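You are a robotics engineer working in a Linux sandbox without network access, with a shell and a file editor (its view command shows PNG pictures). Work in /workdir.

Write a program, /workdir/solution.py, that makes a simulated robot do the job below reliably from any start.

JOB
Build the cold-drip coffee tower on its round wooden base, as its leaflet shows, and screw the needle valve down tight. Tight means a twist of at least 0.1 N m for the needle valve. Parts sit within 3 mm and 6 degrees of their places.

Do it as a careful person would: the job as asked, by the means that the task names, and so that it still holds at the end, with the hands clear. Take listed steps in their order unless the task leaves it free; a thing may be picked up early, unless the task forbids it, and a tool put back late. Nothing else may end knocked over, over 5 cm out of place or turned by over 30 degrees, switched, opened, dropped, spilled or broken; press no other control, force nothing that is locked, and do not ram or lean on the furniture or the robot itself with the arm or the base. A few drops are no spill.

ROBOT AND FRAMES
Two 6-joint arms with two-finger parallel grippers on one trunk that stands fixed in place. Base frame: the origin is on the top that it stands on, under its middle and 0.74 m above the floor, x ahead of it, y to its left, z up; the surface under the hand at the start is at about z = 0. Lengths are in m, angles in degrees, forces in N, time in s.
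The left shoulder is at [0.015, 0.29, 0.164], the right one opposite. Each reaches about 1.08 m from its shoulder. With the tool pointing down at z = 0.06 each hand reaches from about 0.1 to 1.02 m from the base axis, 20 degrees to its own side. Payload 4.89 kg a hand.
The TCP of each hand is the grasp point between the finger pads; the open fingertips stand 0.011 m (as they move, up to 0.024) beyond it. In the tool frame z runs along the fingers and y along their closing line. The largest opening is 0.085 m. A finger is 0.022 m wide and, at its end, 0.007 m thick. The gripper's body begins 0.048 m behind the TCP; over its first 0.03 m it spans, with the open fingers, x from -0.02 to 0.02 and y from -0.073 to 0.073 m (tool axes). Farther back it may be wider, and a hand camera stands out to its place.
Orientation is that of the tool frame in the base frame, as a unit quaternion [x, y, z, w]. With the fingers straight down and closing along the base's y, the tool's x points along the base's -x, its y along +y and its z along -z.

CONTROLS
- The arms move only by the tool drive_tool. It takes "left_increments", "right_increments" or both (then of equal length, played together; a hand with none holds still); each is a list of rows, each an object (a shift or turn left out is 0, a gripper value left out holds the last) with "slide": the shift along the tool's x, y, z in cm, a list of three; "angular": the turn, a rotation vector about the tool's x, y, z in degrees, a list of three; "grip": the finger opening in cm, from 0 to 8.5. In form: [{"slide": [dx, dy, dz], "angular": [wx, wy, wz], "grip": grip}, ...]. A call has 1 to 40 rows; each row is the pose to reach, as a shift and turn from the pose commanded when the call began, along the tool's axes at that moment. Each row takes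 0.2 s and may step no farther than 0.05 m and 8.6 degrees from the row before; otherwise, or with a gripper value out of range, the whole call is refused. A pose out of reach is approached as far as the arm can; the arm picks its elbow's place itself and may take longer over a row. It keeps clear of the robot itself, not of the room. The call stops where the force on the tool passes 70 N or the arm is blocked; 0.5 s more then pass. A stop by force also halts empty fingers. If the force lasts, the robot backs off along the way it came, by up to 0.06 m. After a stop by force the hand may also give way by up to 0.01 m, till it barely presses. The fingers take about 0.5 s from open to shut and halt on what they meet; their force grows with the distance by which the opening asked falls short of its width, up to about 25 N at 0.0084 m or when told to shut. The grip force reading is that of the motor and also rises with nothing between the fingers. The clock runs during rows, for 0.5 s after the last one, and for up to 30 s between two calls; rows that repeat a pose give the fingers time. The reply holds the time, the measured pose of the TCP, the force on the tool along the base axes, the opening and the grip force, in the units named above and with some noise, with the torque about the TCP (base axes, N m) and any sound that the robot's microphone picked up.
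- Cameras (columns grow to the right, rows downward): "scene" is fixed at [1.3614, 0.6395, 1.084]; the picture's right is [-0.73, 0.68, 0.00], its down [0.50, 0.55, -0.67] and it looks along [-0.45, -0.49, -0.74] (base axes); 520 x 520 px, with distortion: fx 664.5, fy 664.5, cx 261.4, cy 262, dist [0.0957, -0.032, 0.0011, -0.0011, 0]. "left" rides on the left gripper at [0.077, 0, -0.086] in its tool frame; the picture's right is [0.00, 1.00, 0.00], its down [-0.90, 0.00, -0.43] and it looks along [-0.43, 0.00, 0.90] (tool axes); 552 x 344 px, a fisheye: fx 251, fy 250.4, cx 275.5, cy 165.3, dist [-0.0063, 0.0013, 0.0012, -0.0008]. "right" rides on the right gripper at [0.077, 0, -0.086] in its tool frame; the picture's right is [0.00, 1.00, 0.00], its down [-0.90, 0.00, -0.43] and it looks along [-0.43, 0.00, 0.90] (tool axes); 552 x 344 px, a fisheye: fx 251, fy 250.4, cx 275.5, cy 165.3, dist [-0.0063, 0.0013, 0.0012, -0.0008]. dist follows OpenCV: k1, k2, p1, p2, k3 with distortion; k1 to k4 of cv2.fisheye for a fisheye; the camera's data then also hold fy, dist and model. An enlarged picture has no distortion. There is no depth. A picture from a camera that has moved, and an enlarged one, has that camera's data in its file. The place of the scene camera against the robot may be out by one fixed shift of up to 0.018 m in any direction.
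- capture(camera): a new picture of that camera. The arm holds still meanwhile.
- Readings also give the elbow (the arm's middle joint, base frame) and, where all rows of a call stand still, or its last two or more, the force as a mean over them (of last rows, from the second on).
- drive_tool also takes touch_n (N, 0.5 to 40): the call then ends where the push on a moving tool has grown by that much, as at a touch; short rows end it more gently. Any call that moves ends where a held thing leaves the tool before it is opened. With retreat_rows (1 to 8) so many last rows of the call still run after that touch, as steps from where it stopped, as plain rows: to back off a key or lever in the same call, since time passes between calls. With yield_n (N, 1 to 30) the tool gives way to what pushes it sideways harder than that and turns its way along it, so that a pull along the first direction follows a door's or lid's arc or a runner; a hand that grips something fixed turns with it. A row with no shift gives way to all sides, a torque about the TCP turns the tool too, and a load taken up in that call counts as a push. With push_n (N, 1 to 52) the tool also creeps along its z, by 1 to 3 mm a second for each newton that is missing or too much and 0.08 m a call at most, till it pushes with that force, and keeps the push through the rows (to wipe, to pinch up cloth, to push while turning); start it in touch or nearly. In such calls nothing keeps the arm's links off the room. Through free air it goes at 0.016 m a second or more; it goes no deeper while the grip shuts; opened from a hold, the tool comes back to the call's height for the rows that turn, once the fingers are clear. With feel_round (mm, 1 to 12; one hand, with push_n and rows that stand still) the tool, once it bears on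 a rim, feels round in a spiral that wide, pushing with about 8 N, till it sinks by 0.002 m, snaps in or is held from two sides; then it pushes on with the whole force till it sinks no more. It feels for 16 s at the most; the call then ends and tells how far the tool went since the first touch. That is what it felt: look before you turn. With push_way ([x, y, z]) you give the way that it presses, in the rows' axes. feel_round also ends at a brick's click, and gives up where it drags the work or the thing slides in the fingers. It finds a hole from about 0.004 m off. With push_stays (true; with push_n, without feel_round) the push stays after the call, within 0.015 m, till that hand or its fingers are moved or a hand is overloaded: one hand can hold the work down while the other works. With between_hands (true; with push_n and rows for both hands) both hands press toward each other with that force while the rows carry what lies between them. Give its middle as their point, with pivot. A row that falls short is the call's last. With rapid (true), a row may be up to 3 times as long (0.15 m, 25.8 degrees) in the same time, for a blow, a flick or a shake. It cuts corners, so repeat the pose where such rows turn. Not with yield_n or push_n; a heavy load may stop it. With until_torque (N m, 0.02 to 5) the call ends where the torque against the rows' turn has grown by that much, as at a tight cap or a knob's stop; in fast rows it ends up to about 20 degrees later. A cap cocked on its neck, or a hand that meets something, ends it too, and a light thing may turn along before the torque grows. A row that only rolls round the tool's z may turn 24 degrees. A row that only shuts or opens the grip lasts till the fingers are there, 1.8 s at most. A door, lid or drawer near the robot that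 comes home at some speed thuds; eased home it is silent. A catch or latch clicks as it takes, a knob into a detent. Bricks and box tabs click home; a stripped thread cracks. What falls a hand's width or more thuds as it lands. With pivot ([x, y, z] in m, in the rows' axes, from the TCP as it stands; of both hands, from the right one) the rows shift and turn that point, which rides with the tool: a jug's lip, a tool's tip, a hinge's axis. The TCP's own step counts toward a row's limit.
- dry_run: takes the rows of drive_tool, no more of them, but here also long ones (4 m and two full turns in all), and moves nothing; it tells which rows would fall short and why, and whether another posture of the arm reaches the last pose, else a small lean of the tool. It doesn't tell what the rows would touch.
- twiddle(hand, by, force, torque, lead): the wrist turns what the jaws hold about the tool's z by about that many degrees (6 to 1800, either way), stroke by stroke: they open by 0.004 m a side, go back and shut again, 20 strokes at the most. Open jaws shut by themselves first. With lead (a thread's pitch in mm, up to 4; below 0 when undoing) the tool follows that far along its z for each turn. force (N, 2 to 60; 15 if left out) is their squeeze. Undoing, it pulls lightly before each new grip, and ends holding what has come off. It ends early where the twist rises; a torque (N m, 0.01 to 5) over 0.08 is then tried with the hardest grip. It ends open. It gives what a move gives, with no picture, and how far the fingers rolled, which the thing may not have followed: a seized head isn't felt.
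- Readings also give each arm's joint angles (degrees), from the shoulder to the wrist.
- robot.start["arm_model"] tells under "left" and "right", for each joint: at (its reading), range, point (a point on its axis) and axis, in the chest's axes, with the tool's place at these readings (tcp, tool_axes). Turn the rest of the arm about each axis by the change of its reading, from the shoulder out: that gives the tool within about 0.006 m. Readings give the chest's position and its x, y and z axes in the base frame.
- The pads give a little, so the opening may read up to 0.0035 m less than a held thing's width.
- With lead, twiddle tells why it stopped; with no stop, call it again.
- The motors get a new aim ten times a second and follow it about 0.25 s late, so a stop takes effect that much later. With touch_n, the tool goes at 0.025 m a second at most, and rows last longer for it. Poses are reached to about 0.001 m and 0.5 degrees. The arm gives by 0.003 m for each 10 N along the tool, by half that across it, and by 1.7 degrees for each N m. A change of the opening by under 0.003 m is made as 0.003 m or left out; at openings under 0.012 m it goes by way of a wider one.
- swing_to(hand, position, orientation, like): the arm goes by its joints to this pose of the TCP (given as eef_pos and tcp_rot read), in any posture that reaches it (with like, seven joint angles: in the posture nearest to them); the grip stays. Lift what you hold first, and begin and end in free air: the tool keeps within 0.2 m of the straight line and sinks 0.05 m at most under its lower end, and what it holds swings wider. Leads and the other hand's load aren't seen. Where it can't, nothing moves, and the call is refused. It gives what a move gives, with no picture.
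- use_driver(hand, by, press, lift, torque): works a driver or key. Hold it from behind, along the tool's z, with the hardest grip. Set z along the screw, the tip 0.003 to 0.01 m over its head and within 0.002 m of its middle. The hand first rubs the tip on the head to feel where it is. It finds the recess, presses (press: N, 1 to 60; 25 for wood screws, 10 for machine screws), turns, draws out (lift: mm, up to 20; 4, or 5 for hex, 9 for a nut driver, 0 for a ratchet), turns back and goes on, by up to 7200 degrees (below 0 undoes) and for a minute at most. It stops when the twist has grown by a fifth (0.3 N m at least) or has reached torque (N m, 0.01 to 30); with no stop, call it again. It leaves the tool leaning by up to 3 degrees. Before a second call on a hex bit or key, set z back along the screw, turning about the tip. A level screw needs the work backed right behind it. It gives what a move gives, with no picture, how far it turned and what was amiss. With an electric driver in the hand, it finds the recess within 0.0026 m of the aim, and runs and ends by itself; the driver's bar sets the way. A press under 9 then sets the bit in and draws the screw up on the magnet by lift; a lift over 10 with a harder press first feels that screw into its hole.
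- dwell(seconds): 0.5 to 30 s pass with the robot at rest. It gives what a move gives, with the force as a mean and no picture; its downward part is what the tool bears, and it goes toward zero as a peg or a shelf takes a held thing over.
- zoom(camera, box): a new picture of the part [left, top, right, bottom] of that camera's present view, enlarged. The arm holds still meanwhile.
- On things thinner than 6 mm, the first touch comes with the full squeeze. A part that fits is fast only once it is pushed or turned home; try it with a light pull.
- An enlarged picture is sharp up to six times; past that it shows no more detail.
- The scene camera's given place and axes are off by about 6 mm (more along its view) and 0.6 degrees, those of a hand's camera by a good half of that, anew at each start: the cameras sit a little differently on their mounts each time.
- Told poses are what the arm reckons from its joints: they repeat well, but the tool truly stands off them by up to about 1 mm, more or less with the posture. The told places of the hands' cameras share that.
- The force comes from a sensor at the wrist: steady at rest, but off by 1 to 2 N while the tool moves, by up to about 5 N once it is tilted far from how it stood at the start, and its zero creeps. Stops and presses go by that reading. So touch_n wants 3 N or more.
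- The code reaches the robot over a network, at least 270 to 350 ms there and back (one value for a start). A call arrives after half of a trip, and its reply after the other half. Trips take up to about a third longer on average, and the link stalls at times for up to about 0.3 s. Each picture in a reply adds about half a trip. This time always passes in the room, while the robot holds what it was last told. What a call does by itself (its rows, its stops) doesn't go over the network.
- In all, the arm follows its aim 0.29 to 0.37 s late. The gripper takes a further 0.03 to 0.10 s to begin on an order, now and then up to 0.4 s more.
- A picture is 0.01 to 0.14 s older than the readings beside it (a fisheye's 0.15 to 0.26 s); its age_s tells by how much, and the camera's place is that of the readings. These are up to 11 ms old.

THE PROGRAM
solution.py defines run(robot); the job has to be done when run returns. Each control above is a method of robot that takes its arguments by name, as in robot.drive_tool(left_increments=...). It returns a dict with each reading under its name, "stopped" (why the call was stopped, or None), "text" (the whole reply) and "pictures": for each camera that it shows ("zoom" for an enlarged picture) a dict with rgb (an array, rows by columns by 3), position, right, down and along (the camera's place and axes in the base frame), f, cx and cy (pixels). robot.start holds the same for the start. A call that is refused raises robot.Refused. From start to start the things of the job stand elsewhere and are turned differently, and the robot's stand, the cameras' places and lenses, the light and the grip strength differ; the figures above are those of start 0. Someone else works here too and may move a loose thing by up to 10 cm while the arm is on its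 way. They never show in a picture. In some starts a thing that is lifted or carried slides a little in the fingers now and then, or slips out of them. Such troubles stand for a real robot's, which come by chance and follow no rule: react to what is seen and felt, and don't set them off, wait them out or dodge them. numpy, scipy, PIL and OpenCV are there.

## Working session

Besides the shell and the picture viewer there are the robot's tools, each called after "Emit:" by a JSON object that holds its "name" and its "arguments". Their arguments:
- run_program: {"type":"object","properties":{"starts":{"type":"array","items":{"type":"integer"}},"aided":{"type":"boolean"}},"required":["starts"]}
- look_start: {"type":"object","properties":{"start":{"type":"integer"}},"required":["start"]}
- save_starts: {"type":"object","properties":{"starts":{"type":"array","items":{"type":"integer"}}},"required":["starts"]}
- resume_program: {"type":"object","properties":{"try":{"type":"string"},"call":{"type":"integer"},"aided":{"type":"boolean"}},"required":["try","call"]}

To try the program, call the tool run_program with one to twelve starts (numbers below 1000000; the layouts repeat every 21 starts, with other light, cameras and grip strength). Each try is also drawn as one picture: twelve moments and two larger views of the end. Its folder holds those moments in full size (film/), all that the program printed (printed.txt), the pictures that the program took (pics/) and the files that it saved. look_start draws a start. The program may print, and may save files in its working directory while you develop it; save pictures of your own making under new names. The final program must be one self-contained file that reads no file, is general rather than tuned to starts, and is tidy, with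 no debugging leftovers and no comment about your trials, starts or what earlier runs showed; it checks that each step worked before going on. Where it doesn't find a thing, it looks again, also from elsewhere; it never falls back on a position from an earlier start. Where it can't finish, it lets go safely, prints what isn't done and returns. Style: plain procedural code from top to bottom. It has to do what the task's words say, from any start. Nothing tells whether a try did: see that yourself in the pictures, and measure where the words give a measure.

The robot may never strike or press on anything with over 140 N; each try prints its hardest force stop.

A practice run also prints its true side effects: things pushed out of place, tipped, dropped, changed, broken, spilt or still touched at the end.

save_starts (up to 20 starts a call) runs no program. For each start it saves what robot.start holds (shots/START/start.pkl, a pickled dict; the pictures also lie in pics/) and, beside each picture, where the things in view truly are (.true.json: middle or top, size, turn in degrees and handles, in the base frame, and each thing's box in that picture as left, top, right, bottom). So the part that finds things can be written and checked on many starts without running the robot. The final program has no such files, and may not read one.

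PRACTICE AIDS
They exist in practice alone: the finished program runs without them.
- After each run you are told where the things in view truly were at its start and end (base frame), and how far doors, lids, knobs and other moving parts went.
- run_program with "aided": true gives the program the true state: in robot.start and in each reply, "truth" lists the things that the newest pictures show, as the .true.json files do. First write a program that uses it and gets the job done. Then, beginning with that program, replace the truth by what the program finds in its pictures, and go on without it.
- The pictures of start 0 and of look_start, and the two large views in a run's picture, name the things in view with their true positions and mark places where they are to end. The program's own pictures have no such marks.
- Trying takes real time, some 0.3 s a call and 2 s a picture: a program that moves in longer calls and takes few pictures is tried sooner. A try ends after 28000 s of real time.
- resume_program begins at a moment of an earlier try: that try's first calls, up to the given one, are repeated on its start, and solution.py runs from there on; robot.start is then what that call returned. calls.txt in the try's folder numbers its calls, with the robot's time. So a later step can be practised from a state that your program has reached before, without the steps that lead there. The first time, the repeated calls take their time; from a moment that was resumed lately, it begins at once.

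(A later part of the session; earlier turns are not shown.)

```bash
cd /workdir && cat src/c_parts.py src/i_plan.py src/h_find.py
```

```text
# ---------------------------------------------------------------- the parts

# Each part is turned from a profile: (radius, height) in mm, from its foot up the outside and down the inside.
# The socket is the mouth of the needle's hole in the rack.
PROFILES = {
    "base": [(0, 0), (68.5, 0), (70, 1.5), (70, 18.5), (68.5, 20), (38.3, 20), (36.8, 18.5), (36.8, 17), (0, 17)],
    "ring": [(24.5, 0), (66.5, 0), (68, 1.5), (68, 18.5), (66.5, 20), (24.5, 20), (23.2, 18.5), (23.2, 1.5)],
    "post": [(0, 0), (4, 0), (5, 1), (5, 9.5), (6.5, 9.5), (7.5, 10.5), (7.5, 103.5), (6.5, 104.5), (5, 104.5), (5, 113), (4, 114), (0, 114)],
    "carafe": [(0, 0), (33, 0), (36, 3), (36, 23), (23, 55), (23, 72), (20, 72), (20, 55), (33, 23), (33, 3), (0, 3)],
    "funnel": [(3.7, 0), (17.2, 0), (19.2, 2), (19.2, 7), (27, 7), (27, 16), (26, 17), (7.5, 13), (3.7, 7)],
    "chamber": [(2, 0), (20.7, 0), (22.25, 1.5), (22.25, 28), (27.5, 28), (27.5, 66), (25, 66), (25, 34), (19.7, 28), (19.7, 2.5), (2, 2.5)],
    "filter": [(0, 0), (17.5, 0), (18.5, 1), (18.5, 3.5), (17.8, 4.2), (2, 4.2), (2, 42), (6.5, 42), (6.5, 52.5), (5, 54), (0, 54)],
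    "sieve": [(0, 0), (23, 0), (24.5, 1.5), (24.5, 5), (27.5, 5), (27.5, 8), (27, 8.5), (6, 8.5), (6, 20.5), (4.5, 22), (0, 22)],
    "finial": [(0, 0), (3.7, 0), (4.8, 1.2), (4.8, 9.5), (7.7, 9.5), (8.9, 10.7), (8.9, 21.3), (7.5, 25), (0, 27)],
    "vessel": [(3, 0), (20.7, 0), (22.25, 1.5), (22.25, 24.4), (29.5, 24.4), (29.5, 77), (27, 77), (27, 30), (19.7, 24), (19.7, 3), (7.5, 3), (7.5, 16), (6.5, 16), (3, 13)],
    "lid": [(3.8, 0), (24.8, 0), (26.3, 1.5), (26.3, 6), (29.3, 6), (29.3, 15.5), (27.8, 17), (5.3, 17), (3.8, 15.5)],
    "needle": [(0, 0), (1.6, 0), (3, 1.4), (3, 77), (10.8, 77), (10.8, 89), (9.8, 89.7), (0, 89.7)],
    "socket": [(0, 0), (3.7, 0), (3.7, 0.1), (0, 0.1)],
}
# The corners of each profile that show as edges even where they are not its outline.
CREASES = {"base": [4, 5, 7], "ring": [4, 5, 6], "post": [9, 10], "carafe": [5, 6], "funnel": [], "chamber": [5, 6], "filter": [7, 9],
           "sieve": [7, 8], "finial": [1, 4, 7], "vessel": [5, 6, 11, 13], "lid": [6, 7, 8], "needle": [6], "socket": [2]}
# The three post holes of the base and of a ring, in the part's frame.
HOLES = 0.054 * np.array([[np.cos(a), np.sin(a), 0] for a in np.radians([0, 120, 240])])
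HOLE_RADIUS = 0.0056
GLASS = ("carafe", "chamber", "vessel")


def distance_table(profile):
    """The signed distance to a profile for each half millimetre of radius and height, from 10 mm under its foot."""
    inside = np.zeros((540, 340), np.uint8)
    cv2.fillPoly(inside, [np.round((np.array(profile) + [0, 10]) * 64).astype(np.int32)], 1, shift=4)
    return np.float32(ndimage.distance_transform_edt(1 - inside) - ndimage.distance_transform_edt(inside))[::2, ::2] / 4 * MM


DISTANCES = {kind: distance_table(profile) for kind, profile in PROFILES.items()}
RADIUS = {kind: max(r for r, _ in profile) * MM for kind, profile in PROFILES.items()}
HEIGHT = {kind: max(z for _, z in profile) * MM for kind, profile in PROFILES.items()}

# Where on a part (radius, height) its colour shows, and the limits of that colour against the table's:
# the logarithms of brightness, of red over green and of green over blue.
WHITE = ((0.0, 1.0), (-0.14, 0.06), (-0.15, 0.1))
COLOURS = {
    "base": ((20, 17), ((-0.4, 0.8), (-0.14, 0.4), (0.05, 0.6))), "ring": ((40, 20), ((-1.0, 0.35), (0.04, 0.6), (0.0, 0.6))),
    "post": ((3, 95), ((-1.0, 0.6), (-0.1, 0.5), (0.15, 1.3))), "carafe": ((14, 40), ((-0.2, 0.5), (-0.1, 0.03), (-0.08, 0.06))),
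    "funnel": ((18, 14), WHITE), "chamber": ((14, 40), ((-0.8, 0.25), (0.05, 0.5), (0.14, 1.3))),
    "filter": ((11, 4), WHITE), "sieve": ((21, 8), ((-0.2, 0.9), *WHITE[1:])),
    "finial": ((4, 20), ((-0.8, 0.4), (-0.12, 0.4), (0.55, 3.0))), "vessel": ((17, 45), ((-0.7, 0.3), (-0.5, -0.04), (-0.5, -0.03))),
    "lid": ((17, 17), ((0.0, 0.8), (-0.14, 0.3), (-0.04, 0.45))), "needle": ((6, 90), ((-0.8, 0.4), (-0.12, 0.4), (0.4, 3.0))),
}
COUNTS = {"base": 1, "ring": 2, "carafe": 1, "funnel": 1, "chamber": 1, "filter": 1, "sieve": 1, "vessel": 1, "lid": 1, "finial": 3}
# The rack's size, the places of the posts and of the needle in it, and how high their feet stand there.
RACK = np.array([0.092, 0.214, 0.0225])
RACK_PLACES = [("post", -0.023, 0.042 * k, 0.013) for k in range(-2, 3)] + [("post", 0.023, 0.042, 0.013), ("needle", 0.023, 0.084, 0.0058)]
LEAFLET_HEIGHT, LEAFLET_LEAN, LEAFLET_FOOT = 0.259, 0.149, 0.195
RADIUS["leaflet"], HEIGHT["leaflet"] = 0.21, LEAFLET_HEIGHT
# The least share of a part's edges that must agree with a picture.
LEAST = {"base": 0.4, "ring": 0.38, "post": 0.35, "carafe": 0.42, "funnel": 0.5, "chamber": 0.36, "filter": 0.42, "sieve": 0.4,
         "finial": 0.42, "vessel": 0.36, "lid": 0.4, "needle": 0.38, "socket": 0.42}
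# Parts that may lie on their side: the height of the foot's middle then, and how the axis rises (degrees).
LYING = {"finial": (0.009, 0), "post": (0.0075, 0), "needle": (0.003, 6), "filter": (0.0178, -13.5),
         "vessel": (0.0295, 0), "chamber": (0.0275, 0), "carafe": (0.036, 0)}
# Where a part is pinched: its width there, the lowest height on its axis that the pads cover, the lowest height
# that a pad's corner may reach, and how much higher it can still be held (all in mm).
GRIPS = {"carafe": (46, 56.5, 0, 6), "funnel": (54, 6.5, 2, 3.5), "post": (15, 80, 0, 10), "ring": (47.5, 3, 2.5, 4), "chamber": (55, 45, 0, 10),
         "filter": (13, 42, 0, 3), "sieve": (12, 10, 10, 2.5), "finial": (18, 12, 11.7, 2.5), "vessel": (59, 55, 0, 11),
         "lid": (58.6, 7.2, 2, 2), "needle": (22, 78, 78, 2), "base": (33, 3, 2.5, 4)}
# The order of the leaflet: what comes next, the height of its foot over the base's foot, and how deep it goes in (mm).
STEPS = [("carafe", 17, 3), ("funnel", 82, 7), *[("post", 10.5, 9.5)] * 3, ("ring", 115, 9.5), ("chamber", 107, 28), ("filter", 111, 62),
         ("sieve", 168, 5), *[("post", 125.5, 9.5)] * 3, ("ring", 230, 9.5), *[("finial", 240.5, 9.5)] * 3, ("vessel", 225.6, 24.4),
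         ("lid", 296.6, 6), ("needle", 238.4, 75.5)]
# Parts that may be let go some way (mm) over their seats, since they slide home by themselves.
SHORTS = {"filter": (0, 7, 14, 21), "finial": (0, 4), "post": (0, 4)}

# ---------------------------------------------------------------- choosing grasps

# A grasp is a lean of the fingers from the part's axis and a style: deep or shallow, on a part that stands or lies, or on its head.
DEEP, SHALLOW, LAID_DEEP, LAID_SHALLOW, UPENDED = range(5)
LEANS, STYLES = np.array([(lean, style) for style, (least, most) in enumerate([(0, 80), (0, 80), (40, 120), (40, 110), (130, 170)])
                          for lean in range(-most, most + 1, 5) if abs(lean) >= least]).T
GAPS = (0.014, 0.007)


def grasps_for(kind):
    """For each grasp, the tool's pose in the frame of the part that it pinches."""
    width, covered, lowest, spare = np.array(GRIPS[kind]) * MM
    axes, slant = tool_axes(0.0, LEANS), np.radians(abs(LEANS))
    aside, beyond = np.clip(LEANS / 45, -1, 1) * 0.007, np.clip(abs(LEANS) / 30 - 1.5, 0, 1) * 0.005
    height = np.maximum(covered + beyond, lowest + (0.011 - abs(aside)) * np.sin(slant) + beyond * np.cos(slant)) + (STYLES == SHALLOW) * spare
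    pinch = np.c_[0 * height, np.full(len(height), 0.0442 * (kind == "ring")), height]
    # On a fallen part, the pads' lowest corner dips past its axis; a shallow grasp leaves room to tilt the hand.
    fallen = STYLES >= LAID_DEEP
    dip, rise = np.where(STYLES == LAID_SHALLOW, 0.2, 0.4)[fallen] * min(width, 0.025), np.tan(slant[fallen])
    pinch[fallen, 0] = dip * np.sign(LEANS[fallen])
    pinch[fallen, 2] = covered + 0.004 + np.where(rise > 0, np.minimum(dip * rise, 0.022 * np.sin(slant[fallen])), -dip / rise)
    pinch[STYLES == UPENDED, 2] = HEIGHT[kind] - 0.002 - 0.022 * np.sin(slant[STYLES == UPENDED])
    aside[fallen], beyond[fallen] = -0.011 * np.sign(LEANS[fallen] * rise), 0
    return pinch - np.einsum("nij,nj->ni", axes, np.c_[aside, 0 * aside, fingertip(width) - beyond]), axes


def spins(thing):
    """The turns about a part's axis from which it can be held."""
    if lies(thing):
        return np.degrees(np.arctan2(thing["axes"][2, 1], thing["axes"][2, 0])) + np.array([0, 180, -9, 9, 171, 189])
    return np.arange(0, 360, 10.0)


def poses_round(thing, grasps, turns):
    """The tool poses, by grasp and turn, of grasps that are turned about the part's axis."""
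    axes = thing["axes"] @ Rotation.from_euler("z", np.reshape(turns, (-1, 1)), degrees=True).as_matrix()
    return thing["foot"] + np.einsum("tij,gj->gti", axes, np.reshape(grasps[0], (-1, 3))), axes @ np.reshape(grasps[1], (-1, 1, 3, 3))


def ease(job, hand, places, axes, opening, shifts, skip=(), watched=True):
    """How comfortably a hand stands in these poses when shifted in these ways: 1 at best, and 0 or less where it cannot."""
    shape, places, axes = places.shape[:-1], places.reshape(-1, 3), axes.reshape(-1, 3, 3)
    merit, balls = np.where(axes[:, 2, 2] < -0.15, 1.0, -1.0), gripper_balls(opening)
    for shift in shifts:
        merit[np.isnan(joints_for(hand, places + shift, axes)).any(1)] = -1
    for shift in shifts:
        alive = np.flatnonzero(merit > 0)
        if len(alive):
            q = joints_for(hand, places[alive] + shift, axes[alive])
            arm, near, table = clearances(job, hand, q, balls, skip)
            joints = np.min([q[:, 2] - 12, (q[:, 4] - 13) / 2, (167 - q[:, 4]) / 2, (174 - abs(q[:, 5])) / 0.8], 0)
            merit[alive] = np.min([merit[alive], (arm - 0.004) / 0.02, (near - 0.0007) / 0.005, (table - 0.0007) / 0.001, joints / 16], 0)
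    for failed_hand, p, failed_axes in job["shunned"]:
        merit[(failed_hand == hand) & (np.linalg.norm((places - p)[:, :2], axis=1) < 0.04) & (angle_between(axes, failed_axes) < 20)] *= 0.6
    steep = np.degrees(np.arccos(axes[:, 2] @ CAMERA_IN_TOOL / np.linalg.norm(CAMERA_IN_TOOL)))
    return (merit * np.interp(steep * watched, [45, 80, 130], [1, 0.55, 0.1])).reshape(shape)


def lift_for(thing):
    """How far to lift a part straight up before it may go anywhere."""
    if thing["foot"][2] < 0.003 or is_fallen(thing):
        return 0.035
    return max(0.055, thing["seat"]["depth"] + 0.014 if "seat" in thing and thing["foot"][2] > 0.05 else 0)


def taking_merits(job, hand, thing, pose, gap, wanted=slice(None)):
    """By grasp and turn: how well a hand can take a part that rests in this pose, or put it down so."""
    places, axes = poses_round(pose, [g[wanted] for g in grasps_for(thing["kind"])], spins(pose))
    merits = np.full((len(LEANS), places.shape[1]), -1.0)
    merits[wanted] = ease(job, hand, places, axes, GRIPS[thing["kind"]][0] * MM + gap, np.outer([0, 1, 0.5], lift_for(pose) * UP), [thing])
    return merits * (1 - 0.15 * (gap < max(GAPS)))


def setting_merits(job, hand, thing, seat, grasps, turns):
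    """By grasp and turn: how well a hand can bring a part to its seat, and from how far above to let it slide home."""
    places, axes = poses_round(seat, grasps, turns)
    shorts = np.array(seat.get("shorts", [0])) * MM
    merits = np.array([(1 - 15 * short) * ease(job, hand, places, axes, GRIPS[seat["kind"]][0] * MM + 0.006,
                                              np.outer([short, seat["depth"] + 0.014, (short + seat["depth"]) / 2 + 0.007], UP), [thing])
                       for short in shorts])
    return merits.max(0), shorts[merits.argmax(0)]


def seat_merits(job, thing, seat):
    """For each hand, by grasp and by the turn at which it takes the part: how well it can then set it in its seat."""
    merits = {}
    for hand in SIDE:
        table = setting_merits(job, hand, thing, seat, grasps_for(seat["kind"]), spins(seat))[0]
        merits[hand] = np.tile(table.reshape(len(LEANS), 3, -1).max(1), 3) if "holes" in seat else table.max(1, keepdims=True)
    return merits


def plan_grasp(job, thing, after=None, pose=None):
    """The best way to take a part, given how well each grasp serves afterwards; its merit is 0 if there is none."""
    pose, best = pose or thing, {"merit": 0.0}
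    tip_hidden = (thing["kind"] == "needle") & (abs(LEANS + 35) < 12)
    style = np.array([0, 0, 1, 0.8, 0] if lies(pose) else [0, 0, 0, 0, 1] if is_fallen(pose) else [1, 0.7, 0, 0, 0])[STYLES]
    worth = (style * (1 - 0.5 * tip_hidden) * np.interp(abs(LEANS + 4), [0, 60, 125], [1, 0.75, 0.6]))[:, None]
    for hand in SIDE:
        later = np.ones_like(worth) if after is None else after[hand]
        for gap in GAPS:
            wanted = (later * worth).max(1) * (1 - 0.15 * (gap < max(GAPS))) > best["merit"]
            if wanted.any():
                merits = np.minimum(taking_merits(job, hand, thing, pose, gap, wanted), later) * worth
                grasp, turn = np.unravel_index(merits.argmax(), merits.shape)
                if merits.max() > best["merit"]:
                    best = {"merit": merits.max(), "hand": hand, "number": grasp, "grasp": [g[grasp] for g in grasps_for(thing["kind"])],
                            "turn": spins(pose)[turn], "opening": GRIPS[thing["kind"]][0] * MM + gap}
    return best


def seats_of(base):
    """Where each part of the tower belongs, in the order of the leaflet."""
    seats = []
    holes = HOLES @ base["axes"].T
    holes = holes[base.setdefault("order", np.argsort(-holes[:, 0]))]
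    for number, (kind, height, depth) in enumerate(STEPS):
        nth = STEPS[:number].count((kind, height, depth))
        seat = {"kind": kind, "foot": base["foot"] + [0, 0, height * MM], "axes": base["axes"], "depth": depth * MM,
                "shorts": SHORTS.get(kind, [0])}
        if kind in ("post", "finial"):
            seat["foot"] = seat["foot"] + holes[nth]
        if kind == "ring":
            seat["holes"] = True
        seats.append(seat)
    return seats

# ---------------------------------------------------------------- finding things

WORK_AREA = np.array([[0.6, -0.62], [1.12, 0.78]])
STEP = 0.0025


def colour_at(picture, points):
    """The logarithms of brightness, red over green and green over blue, at a table of points."""
    uv = pixels(picture, points)
    red, green, blue = np.moveaxis(np.concatenate([sample(picture["rgb"], uv[k:k + 30000]) for k in range(0, len(uv), 30000)]) + 8, -1, 0)
    return np.log(np.stack([(red + green + blue) / 3, red / green, green / blue], -1))


def grid_over(area, step, height=0.0):
    x, y = np.meshgrid(np.arange(area[0][0], area[1][0], step), np.arange(area[0][1], area[1][1], step), indexing="ij")
    return np.stack([x, y, np.full(x.shape, height)], -1)


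def table_colour(picture):
    """The colour of the table in a picture."""
    if "table" not in picture:
        ground = on_level(picture, grid_over([[0, 0], picture["rgb"].shape[1::-1]], 12)[..., :2], 0.0).reshape(-1, 3)
        inside = (ground[:, 0] > 0.67) & (ground[:, 0] < 1.02)
        colours = colour_at(picture, ground[inside if inside.sum() > 100 else slice(None), None])[:, 0]
        greyness = abs(colours[:, 1:]).sum(1) + (colours[:, 0] < 4.2)
        picture["table"] = np.median(colours[greyness < max(0.25, np.percentile(greyness, 20))], 0)
    return picture["table"]


def has_colour(picture, model, places):
    """At which places of its foot a part's colour would be where the picture shows it."""
    (r, z), limits = COLOURS[model["kind"]]
    around = np.arange(7) * 2 * np.pi / 7
    spots = np.c_[r * np.cos(around), r * np.sin(around), z + 0 * around] * MM @ model["axes"].T
    colours = colour_at(picture, places[:, None] + spots) - table_colour(picture)
    return ((colours > np.array(limits)[:, 0]) & (colours < np.array(limits)[:, 1])).all(-1).sum(1) >= 4


def score_map(pictures, model, grid, step, slack=0):
    """For each place of a grid, how well the pictures that show it agree with the model standing there."""
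    total, views = np.zeros(grid.shape[:2]), np.zeros(grid.shape[:2])
    for picture in pictures:
        places = grid[1::3, 1::3]
        rise = HEIGHT[model["kind"]] * model["axes"][:, 2]
        shown = in_frame(picture, pixels(picture, places + 0.2 * rise), 12) & in_frame(picture, pixels(picture, places + 0.9 * rise), 12)
        likely, scores = shown.copy(), np.zeros(total.shape)
        if shown.any() and model["kind"] in COLOURS:
            likely[shown] = has_colour(picture, model, places[shown])
        shown, likely = (cv2.resize(np.uint8(m), total.shape[::-1], interpolation=cv2.INTER_NEAREST) > 0
                         for m in (shown, shown & ndimage.binary_dilation(likely)))
        if likely.any():
            scores[likely] = scan(picture, model, grid[likely], step).clip(0)
            total += (ndimage.maximum_filter(scores, 1 + 2 * slack) if slack else scores)**2
        views += shown
    return np.sqrt(total / (views + 0.3))


def hole_turn(picture, thing):
    """A ring or the base, turned so that its holes lie on the dark spots."""
    turns = np.arange(0, 120, 1.5)
    angles = np.radians(turns[:, None, None] + np.array([0, 120, 240])[:, None] + [0, 0, 0, -2.5, 2.5])
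    out = np.array([0.051, 0.054, 0.057, 0.054, 0.054])
    own = np.stack([out * np.cos(angles), out * np.sin(angles), 0.02 + 0 * angles], -1).reshape(len(turns), -1, 3)
    points = own @ thing["axes"].T + thing["foot"]
    brightness = colour_at(picture, points)[..., 0]
    brightness = np.where(in_frame(picture, pixels(picture, points)), brightness, np.median(brightness))
    return {**thing, "axes": thing["axes"] @ turned(turns[brightness.mean(1).argmin()]), "holes": True}


def fit_all(pictures, thing, freedom, others=(), shown=0.55):
    """A thing's fits in the pictures that show enough of it, best first."""
    found = []
    for picture in pictures:
        if in_frame(picture, pixels(picture, thing["foot"] + thing["axes"][:, 2] * HEIGHT[thing["kind"]] / 2), 15):
            found.append({**fit([picture], thing, freedom, others), "picture": picture})
    return sorted((f for f in found if f["in_view"] > shown), key=lambda f: -f["agree"] * f["in_view"])


def overlap(a, b):
    """How far two things reach into each other, seen from above."""
    return RADIUS[a["kind"]] + RADIUS[b["kind"]] - np.linalg.norm(middle_of(a)[:2] - middle_of(b)[:2])


def lying_axes(kind, heading):
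    """The axes of a part that lies with its top toward the heading."""
    return Rotation.from_euler("ZY", [heading, 90 - LYING[kind][1]], degrees=True).as_matrix()


def rests(kind, headings):
    """The ways in which a part can rest on a level: upright, and fallen toward these headings. Its middle is over the origin."""
    ways = [(0.0, np.eye(3))]
    if len(headings) and kind == "finial":
        ways.append((HEIGHT[kind], np.diag([1.0, -1.0, -1.0])))
    if kind in LYING:
        ways += [(LYING[kind][0], lying_axes(kind, heading)) for heading in headings]
    return [{"kind": kind, "foot": [0, 0, height] - axes[:, 2] * [1, 1, 0] * HEIGHT[kind] / 2, "axes": axes} for height, axes in ways]


def lies(thing):
    """Whether a part lies on its side."""
    return abs(thing["axes"][2, 2]) < 0.7


def is_fallen(thing):
    """Whether a part lies on its side or stands on its head."""
    return thing["axes"][2, 2] < 0.7


def least_for(thing):
    """The least share of a part's edges that must agree with a picture from afar; the flanks of one that lies merge with its shadow."""
    return LEAST[thing["kind"]] * (0.78 if lies(thing) else 1)


def likely_rests(pictures, kind, area, count, slack=0, fallen=False, level=0.0):
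    """Scores and rough poses of a part on a level, at so many of its likeliest places."""
    grid, models = grid_over(area, STEP, level), rests(kind, np.arange(0, 360 * fallen, 0.3 / HEIGHT[kind]))
    scores = np.array([score_map(pictures, model, grid + model["foot"], STEP, slack).ravel() for model in models])
    places, unlaid = grid.reshape(-1, 3), np.flatnonzero([not lies(model) for model in models])
    return [(scores[way, k], {**models[way], "foot": places[k] + models[way]["foot"]})
            for k in peaks(places, scores.max(0), max(RADIUS[kind], 0.016), count) for way in {scores[:, k].argmax(), *unlaid}]


def likely_poses(pictures, kind, middle):
    """Rough poses of a part, at whatever tilt and height, with its middle near a point."""
    step, numbers = max(STEP, 0.09 * np.hypot(RADIUS[kind], HEIGHT[kind] / 2)), np.arange(0.5, 600 if kind in LYING else 100)
    middles = middle + step * np.mgrid[-6:7, -6:7, -3:8].reshape(3, -1).T
    turns = Rotation.from_euler("ZY", np.c_[2.4 * numbers, np.arccos(1 - numbers / 300)]).as_matrix()
    feet = middles - turns[:, None, :, 2] * HEIGHT[kind] / 2
    scores = np.array([np.mean([scan(picture, {"kind": kind, "axes": axes}, places, step) for picture in pictures], 0)
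                       for axes, places in zip(turns, feet)])
    return [{"kind": kind, "foot": feet[k, scores[k].argmax()], "axes": turns[k]} for k in peaks(turns[:, :, 2], scores.max(1), 0.3, 5)]


def find_parts(pictures, wanted, area, known=(), slack=0, fallen=False):
    """Parts on the table, at most so many of each kind as are wanted."""
    guesses, found = [], []
    for kind, count in wanted.items():
        for score, guess in likely_rests(pictures, kind, area, count + 3, slack, fallen):
            fits = fit_all(pictures, guess, loose(1.5 + 1.5 * slack, 0.5 * slack, 0, 5 * lies(guess)), known)[:3]
            if fits and fits[0]["agree"] > least_for(guess):
                guesses.append((np.mean([f["agree"] for f in fits]) + score - 2 * least_for(guess), fits[0]))
    for _, guess in sorted(guesses, key=lambda g: -g[0]):
        if sum(t["kind"] == guess["kind"] for t in found) < wanted[guess["kind"]] and all(overlap(guess, t) < 0.005 + 0.003 * slack for t in [*found, *known]):
            thing = {key: guess[key] for key in ("kind", "foot", "axes")}
            found.append(hole_turn(guess["picture"], thing) if thing["kind"] in ("base", "ring") else thing)
    return found


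def find_rack(pictures, area):
    """The rack, and the posts and the needle that stand in it."""
    grid = grid_over(area, STEP)
    maps = {kind: score_map(pictures, {"kind": kind, "axes": np.eye(3)}, grid + [0, 0, z], STEP, 1) for kind, _, _, z in RACK_PLACES[-2:]}
    best = (0.0, None, None)
    for turn in np.arange(0, 360, 1.0):
        total = sum(np.roll(maps[kind], -np.round(turned(turn)[:2, :2] @ [x, y] / STEP).astype(int), (0, 1)) for kind, x, y, _ in RACK_PLACES)
        best = max(best, (total.max() / len(RACK_PLACES), turn, total.argmax()), key=lambda b: b[0])
    if best[0] < 0.27:
        return None, []
    rack = {"foot": grid.reshape(-1, 3)[best[2]], "axes": turned(best[1]), "block": RACK}
    return rack, [{"kind": kind, "foot": rack["foot"] + rack["axes"] @ place, "axes": np.eye(3)} for kind, *place in RACK_PLACES]


def calibrate(job, pictures, things, slack):
    """Correct both cameras' mounts and the things' places so that all pictures agree."""
    sights = [(k, f) for k, thing in enumerate(things) for f in
              fit_all(pictures, thing, loose(slack, slack / 3, 0, 1.5 * ("holes" in thing)), [t for t in things + job["blocks"] if t is not thing])
              if f["agree"] > LEAST[thing["kind"]]]
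    trust = np.r_[[0.004] * 3, [0.008] * 3]

    def misfit(x):
        for picture in pictures:
            remount(picture, x[:6] if picture["hand"] == "left" else x[6:12])
        errors = [x[:6] / trust, x[6:12] / trust, x[12:] / 0.05]
        for k, sight in sights:
            (own, uv, normals, weights), (dx, dy) = sight["matches"], x[12 + 2 * k:14 + 2 * k]
            points = own @ sight["axes"].T + things[k]["foot"] + [dx, dy, 0]
            errors.append(((pixels(sight["picture"], points) - uv) * normals).sum(1) * np.sqrt(weights * 40 / weights.sum()))
        return np.concatenate(errors)

    x = least_squares(misfit, np.r_[job["mount"]["left"], job["mount"]["right"], np.zeros(2 * len(things))], loss="soft_l1", x_scale=MM, ftol=1e-4).x
    misfit(x)
    job["mount"] = {"left": x[:6], "right": x[6:12]}
    for k, thing in enumerate(things):
        thing["foot"] = thing["foot"] + [*x[12 + 2 * k:14 + 2 * k], 0]


def find_leaflets(pictures):
    """The standing leaflets along the near side of the work area."""
    grid, guesses, found = grid_over([[0.38, -0.95], [0.72, 1.05]], 0.005), [], []
    places = grid.reshape(-1, 3)
    for facings in (np.arange(-8, 9, 2), np.arange(172, 189, 2)):
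        scores = np.array([score_map(pictures, {"kind": "leaflet", "axes": turned(a)}, grid, 0.005).ravel() for a in facings])
        for k in peaks(places, scores.max(0), 0.04, 12):
            guess = {"kind": "leaflet", "foot": places[k], "axes": turned(facings[scores[:, k].argmax()])}
            fits = fit_all(pictures, guess, loose(4, 0, 0, 1.5))
            if fits and fits[0]["agree"] > 0.3:
                guesses.append((sum(f["agree"] for f in fits) / (len(fits) + 0.3), fits[0]))
    for merit, best in sorted(guesses, key=lambda g: -g[0]):
        if merit > 0.25 and all(abs(best["foot"][1] - other["foot"][1]) > 0.38 for other in found):
            found.append({key: best[key] for key in ("kind", "foot", "axes")})
    return found


def find_fences(pictures, things):
    """Blocks over the other things on the table, on either side of the job's parts."""
    grid, fences = grid_over([[0.7, -1.0], [1.0, 1.1]], 0.005), []
    shown = np.array([in_frame(picture, pixels(picture, grid)) for picture in pictures])
    strange = np.array([(abs(colour_at(picture, grid) - table_colour(picture)) > [0.4, 0.12, 0.15]).any(-1) for picture in pictures])
    taken = grid[0, ((strange & shown).sum(0) >= 0.6 * shown.sum(0)).sum(0) >= 3, 1]
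    for side in (-1, 1):
        span = max(side * t["foot"][1] for t in things) + 0.1
        edge = min(side * taken[side * taken > span], default=span)
        fences.append({"foot": np.array([0.9, side * (edge + 0.3), 0]), "axes": np.eye(3), "block": (0.6, 0.6, 0.2)})
    return fences
```

```bash
cd /workdir && cat src/d_room.py src/e_move.py src/g_look.py
```

```text
# ---------------------------------------------------------------- keeping clear

ARMS_APART = 0.005
JOINT_WEIGHTS = np.array([1.0, 1.0, 0.7, 0.4, 0.4, 0.2])


def turned(angle):
    """The turn about the vertical by so many degrees."""
    return Rotation.from_euler("z", angle, degrees=True).as_matrix()


def hypot(a, b):
    return np.sqrt(a * a + b * b)


def own_places(thing, points):
    """The x, y and z of points in a thing's own frame."""
    turned_back = np.float32(thing["axes"].T) @ np.float32(points).reshape(-1, 3).T
    return (turned_back - np.float32(thing["foot"] @ thing["axes"])[:, None]).reshape(3, *points.shape[:-1])


def leaflet_gap(leaflet, points):
    """Distance to the wedge that a standing leaflet and its props fill."""
    x, y, z = own_places(leaflet, points)
    z, across = z - (LEAFLET_HEIGHT + 0.006), np.inf
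    for foot in (LEAFLET_LEAN, LEAFLET_LEAN - LEAFLET_FOOT):
        out, down = np.float32([foot, -LEAFLET_HEIGHT] / hypot(foot, LEAFLET_HEIGHT))
        along = np.maximum(x * out + z * down, 0)
        across = np.minimum(across, hypot(x - along * out, z - along * down))
    depth = -z / LEAFLET_HEIGHT
    outside = (x > depth * LEAFLET_LEAN) | (x < depth * (LEAFLET_LEAN - LEAFLET_FOOT))
    return hypot(outside * across, np.maximum(abs(y) - RADIUS["leaflet"], 0))


def thing_gap(thing, points):
    """Distance to a part, or to a block such as the rack."""
    x, y, z = own_places(thing, points)
    if "block" in thing:
        beyond = np.array([abs(v) - float(size) / 2 for v, size in zip((x, y, z - float(thing["block"][2]) / 2), thing["block"])])
        return np.sqrt((beyond.clip(0)**2).sum(0)) + np.minimum(beyond.max(0), 0)
    table = DISTANCES[thing["kind"]]
    r, z = hypot(x, y) * 2000, z * 2000 + 20
    column, row = np.minimum(r, table.shape[1] - 1), np.clip(z, 0, table.shape[0] - 1)
    return table.take(np.int32(row + 0.5) * table.shape[1] + np.int32(column + 0.5)) + hypot(r - column, z - row) * (0.8 / 2000)


def held_balls(kind, foot, axes):
    """Points (as balls of no radius) on the outside of a part that has this pose in the tool frame."""
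    profile, points = np.array(PROFILES[kind]) * MM, []
    for a, b in zip(profile, profile[1:]):
        if b[1] > a[1] + 0.003 or a[1] == b[1] == 0:
            for r, z in np.linspace(b, a, 1 if a[1] == b[1] else 2 + int((b[1] - a[1]) / 0.022)):
                around = np.linspace(0, 2 * np.pi, int(np.clip(r / 0.002, 5, 24)), endpoint=False)
                points.append(np.c_[r * np.cos(around), r * np.sin(around), z + 0 * around])
    points = np.vstack(points) @ axes.T + foot
    return np.c_[points, np.zeros(len(points))]


def balls_gap(things, points, radii):
    """For each pose, the least distance from its balls to the things that are anywhere near."""
    least, points, radii = np.full(len(points), 1.0), np.float32(points), np.float32(radii)
    spots = np.ascontiguousarray(points[:, ::3].transpose(1, 0, 2))
    low, high = spots.min(0) - radii.max() - 0.045, spots.max(0) + radii.max() + 0.045
    for thing in things:
        size = np.array(thing["block"]) if "block" in thing else np.array([2 * RADIUS[thing["kind"]]] * 2 + [HEIGHT[thing["kind"]]])
        middle, half = thing["foot"] + thing["axes"][:, 2] * size[2] / 2, abs(thing["axes"]) @ size / 2
        near = np.flatnonzero(((middle + half > low) & (middle - half < high)).all(1))
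        if len(near):
            gap = leaflet_gap if thing.get("kind") == "leaflet" else thing_gap
            least[near] = np.minimum(least[near], (gap(thing, points[near]) - radii).min(1))
    return least


def is_held(job, thing):
    return any(thing is held for held in job["held"].values())


def parking(hand):
    """The pose in which a hand is out of the other's way."""
    return np.array([0.42, 0.62 * SIDE[hand], 0.46]), tool_axes(0, 0)


def body_of(hand, q, balls):
    """For each posture, the middles and radii of the balls round an arm's links and then round its hand."""
    p, axes, links, radii = arm_at(hand, q)
    return np.concatenate([links, p[:, None] + balls[:, :3] @ axes.transpose(0, 2, 1)], 1), np.r_[radii, balls[:, 3]]


def gap_between(ours, theirs, stride=1):
    """The distance from each of our bodies to the first of theirs."""
    a, b = np.float32(ours[0][:, ::stride]), np.float32(theirs[0][0, ::stride])
    apart = np.sqrt(abs((a**2).sum(-1)[..., None] - 2 * a @ b.T + (b**2).sum(1)))
    return ((apart - np.float32(theirs[1][::stride])).min(2) - ours[1][::stride]).min(1)


def clearances(job, hand, q, balls, skip=(), parked=True):
    """For each posture: the arm's and the hand's distance to everything, and the hand's to the table."""
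    body = body_of(hand, q, balls)
    links, radii, tool = body[0][:, :-len(balls)], body[1][:-len(balls)], body[0][:, -len(balls):]
    things = [t for t in job["things"] + job["blocks"] + job["fences"] if not (is_held(job, t) or t.get("lost") or any(t is s for s in skip))]
    arm = np.min([balls_gap(things, links[:, 24:], radii[24:]), balls_gap(job["leaflets"], links, radii), (links[..., 2] - radii).min(1)], 0)
    near = np.minimum(balls_gap(things, tool, balls[:, 3]), balls_gap(job["leaflets"], tool[:, ::3], balls[::3, 3]) - 0.005)
    other = OTHER[hand]
    theirs = body_of(other, joints_for(other, *parking(other)) if parked else posture(job, other), hand_balls(job, other))
    arm = np.minimum(arm, gap_between(body, theirs, 5) - 0.05 if parked else gap_between(body, theirs) - ARMS_APART)
    return arm, near, (tool[..., 2] - balls[:, 3]).min(1)


def hand_balls(job, hand, opening=None):
    """Balls round the hand and what it holds."""
    balls = gripper_balls(job["now"][hand + "_grip_width"] if opening is None else opening)
    held = job["held"][hand]
    return balls if held is None else np.vstack([balls, held_balls(held["kind"], *held["in_hand"])])


def posture(job, hand):
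    return np.delete(np.array(job["now"][hand + "_joint angles"], float), 2)


def between(a, b, step=2.0):
    """Postures along the straight way from one to another."""
    count = int(np.max(abs(b - a) * [1.5, 1.5, 1, 0.6, 0.6, 0.25]) / step) + 2
    return a + (b - a) * np.linspace(0, 1, count)[:, None]


def shortest_way(nodes, tolls, is_clear):
    """The cheapest way from the first posture to the second over clear steps between near ones, or None."""
    length = np.linalg.norm((nodes[:, None] - nodes) * JOINT_WEIGHTS, axis=-1) + 1
    near = length <= np.sort(length, 1)[:, min(12, len(nodes) - 1), None]
    price = length * (tolls[:, None] + tolls)
    cost, passed = price * (near | near.T), set()
    for _ in range(150):
        (to_go, before), way = dijkstra(cost, indices=1, return_predecessors=True), [0]
        if before[0] < 0:
            return None
        while way[-1] != 1:
            way.append(before[way[-1]])
        for a, b in zip(way, way[1:]):
            if (a, b) not in passed and not is_clear(nodes[a], nodes[b]):
                cost[a, b] = cost[b, a] = 0
                break
            passed.add((a, b))
        else:
            route = [0]
            while route[-1] != 1:
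                here, ahead = route[-1], way[way.index(route[-1]) + 1:]
                route.append(next(k for k in ahead[::-1] if k == ahead[0] or price[here, k] < to_go[here] - to_go[k] and is_clear(nodes[here], nodes[k])))
            return list(nodes[route])
    return None


def postures_round(hand, ends, spread, low, random):
    """Random postures round the straight way between two, and on request as many again that keep the hand low."""
    share = np.r_[random.uniform(0, 1, 120), np.arange(100) % 2][:, None]
    sizes = spread * np.r_[np.ones(120), np.geomspace(0.08, 1, 100)][:, None]
    straight_on, changes = ends[0] + share * (ends[1] - ends[0]), sizes * random.normal(0, [4, 8, 10, 14, 7, 20], (len(share), 6))
    nodes = straight_on + changes + sizes * [0, -14, 0, -8, 0, 0]
    if low:
        start, goal = arm_at(hand, ends)[0]
        places = start + share * (goal - start) + sizes * random.normal(0, 0.07, (len(share), 3))
        places[:, 2] = min(start[2], goal[2]) + random.exponential(0.04 + 0.3 * abs(goal[2] - start[2]), len(share))
        nodes = np.vstack([nodes, joints_for(hand, places, arm_at(hand, straight_on + changes)[1])])
    return np.clip(nodes[np.isfinite(nodes[:, 0])], JOINT_LIMITS[:, 0] + [1, 1, 4, 1, 8, 1], JOINT_LIMITS[:, 1] - [1, 1, 1, 1, 8, 1])


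def find_route(job, hand, goal, balls):
    """Postures to pass through on a clear way to the goal, or None. The margin grows with the distance from both ends.
    A part is kept low for as long as may be, so that it does not bounce far if it slips."""
    ends, random, low = np.array([posture(job, hand), goal]), np.random.default_rng(0), job["held"][hand] is not None
    at_ends = np.min(clearances(job, hand, ends, balls, parked=False), 0)

    def spare(q):
        away = np.linalg.norm((q[:, None] - ends) * JOINT_WEIGHTS, axis=-1)
        needed = np.minimum(margin, (at_ends - 0.002 + margin / 20 * away).min(1))
        return np.min(clearances(job, hand, q, balls, parked=False), 0) - needed

    def is_clear(a, b):
        return spare(between(a, b)).min() >= 0

    for margin, spread in ((0.025, 0.7), (0.025, 1.5), (0.018, 1.0), (0.012, 0.7), (0.012, 2.0)) if at_ends[1] > -0.003 else ():
        if not (low and np.ptp(arm_at(hand, ends)[0][:, 2]) > 0.06) and is_clear(*ends):
            return list(ends)
        nodes = postures_round(hand, ends, spread, low, random)
        nodes = np.vstack([ends, nodes[spare(nodes) > 0.002]])
        heights = arm_at(hand, nodes)[0][:, 2]
        route = shortest_way(nodes, 1 + low * (heights - heights.min()) / 0.03, is_clear)
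        if route is not None:
            return route
    return None

# ---------------------------------------------------------------- moving

def ask(job, control, **arguments):
    """Call one of the robot's controls, keep its readings, and follow what the hands hold."""
    try:
        reply = getattr(job["robot"], control)(**arguments)
    except job["robot"].Refused as refusal:
        raise Trouble(f"the robot has refused a call: {refusal}")
    job["now"].update({k: v for k, v in reply.items() if k.startswith(("left_", "right_", "time"))})
    for hand, held in job["held"].items():
        if held is not None:
            p, axes = tcp(job, hand)
            held["foot"], held["axes"] = p + axes @ held["in_hand"][0], axes @ held["in_hand"][1]
            if job["now"][hand + "_grip_width"] < 0.6 * GRIPS[held["kind"]][0] * MM or "left the tool" in (reply["stopped"] or ""):
                held["lost"], job["held"][hand], job["aim"][hand] = True, None, (p, axes)
                raise Trouble(f"the {held['kind']} has slipped out of the fingers")
    return reply


def tcp(job, hand):
    """The measured place and axes of a hand."""
    now = job["now"]
    return np.array(now[hand + "_eef_pos"]), Rotation.from_quat(now[hand + "_tcp_rot"]).as_matrix()


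def angle_between(a, b):
    """The angle (degrees) between two orientations."""
    return np.degrees(np.arccos(np.clip((np.sum(a * b, (-2, -1)) - 1) / 2, -1, 1)))


def play(job, hand, poses, grip=None, **options):
    """Drive through TCP poses, one row each; ends early where the robot stops."""
    for first in range(0, len(poses), 40):
        p0, axes0 = job["aim"][hand]
        rows = [{"slide": (100 * (p - p0) @ axes0).tolist(),
                 "angular": Rotation.from_matrix(axes0.T @ axes).as_rotvec(degrees=True).tolist()}
                for p, axes in poses[first:first + 40]]
        if grip is not None:
            rows[0]["grip"] = float(np.clip(100 * grip, 0, 8.5))
        reply = ask(job, "drive_tool", **{hand + "_increments": rows}, **options)
        job["aim"][hand] = poses[first:first + 40][-1]
        if "out of reach" in reply["text"]:
            reply["stopped"] = reply["stopped"] or "out of reach"
        if reply["stopped"] or "push_n" in options or "yield_n" in options:
            job["aim"][hand] = tcp(job, hand)
            if reply["stopped"]:
                break
    return reply


def straight(start, goal, step=0.03):
    """TCP poses along a straight line, the start left out."""
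    (p0, axes0), (p1, axes1) = start, goal
    turn = Rotation.from_matrix(axes0.T @ axes1).as_rotvec()
    count = int(max(np.linalg.norm(p1 - p0) / step, np.degrees(np.linalg.norm(turn)) / 7) + 0.999) or 1
    return [(p0 + (p1 - p0) * t, axes0 @ Rotation.from_rotvec(turn * t).as_matrix()) for t in np.arange(1, count + 1) / count]


def slide(job, hand, p, axes=None, step=0.03, rest=0, **options):
    """Move the TCP in a straight line."""
    poses = straight(job["aim"][hand], (np.array(p, float), job["aim"][hand][1] if axes is None else axes), step)
    return play(job, hand, poses + poses[-1:] * rest, **options)


def set_grip(job, hand, opening):
    return play(job, hand, [job["aim"][hand]], grip=opening)


def travel(job, hand, p, axes, grip=None):
    """Take a hand to a pose by a way that is clear of everything known."""
    goal, job["goal"] = joints_for(hand, p, axes)[0], (hand, p, axes)
    balls = hand_balls(job, hand)
    if grip is not None:
        balls = np.vstack([balls, gripper_balls(grip)])
    route = None if np.isnan(goal).any() else find_route(job, hand, goal, balls)
    if route is None:
        raise Trouble(f"no clear way for the {hand} hand")
    q = np.vstack([between(a, b, 0.1) for a, b in zip(route, route[1:])])
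    places, turns = arm_at(hand, q)[:2]
    # A part is carried slowly, so that it does not roll far if it slips.
    steps = 0.042 if job["held"][hand] is None else [0.014, 0.014, 0.025]
    length = np.r_[0, np.cumsum(np.maximum(np.linalg.norm(np.diff(places, axis=0) / steps, axis=1),
                                           angle_between(turns[1:], turns[:-1]) / 7.4))]
    count = int(length[-1]) + 2
    pace = np.cumsum(np.r_[0.6, np.ones(count - 2), 0.4])
    picks = np.searchsorted(length, pace / pace[-1] * length[-1])[:-1]
    reply = play(job, hand, [(places[k], turns[k]) for k in picks] + [(np.array(p, float), axes)] * 2, grip=grip)
    if reply["stopped"]:
        raise Trouble(f"the {hand} arm was stopped on its way")
    job["aim"][hand] = tcp(job, hand)



def look(job, hand, target, radius):
    """An enlarged picture from a hand's camera, round a point."""
    lens, (p, axes) = job["robot"].start["pictures"][hand], tcp(job, hand)
    seen = (target - p - axes @ CAMERA_IN_TOOL) @ axes @ CAMERA_AXES
    off_axis = np.hypot(*seen[:2]) + 1e-9
    middle = lens["f"] * np.arctan2(off_axis, seen[2]) * seen[:2] / off_axis + [lens["cx"], lens["cy"]]
    size = np.array(lens["rgb"].shape[1::-1])
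    half = np.clip(lens["f"] * np.arctan(radius / np.linalg.norm(seen)), 40, [215, size[1] / 2])
    middle = np.clip(middle, half, size - half)
    reply = ask(job, "zoom", camera=hand, box=[*(middle - half).tolist(), *(middle + half).tolist()])
    picture = develop(reply["pictures"]["zoom"], hand, tcp(job, hand), job["now"][hand + "_grip_width"])
    remount(picture, job["mount"][hand])
    return picture
```

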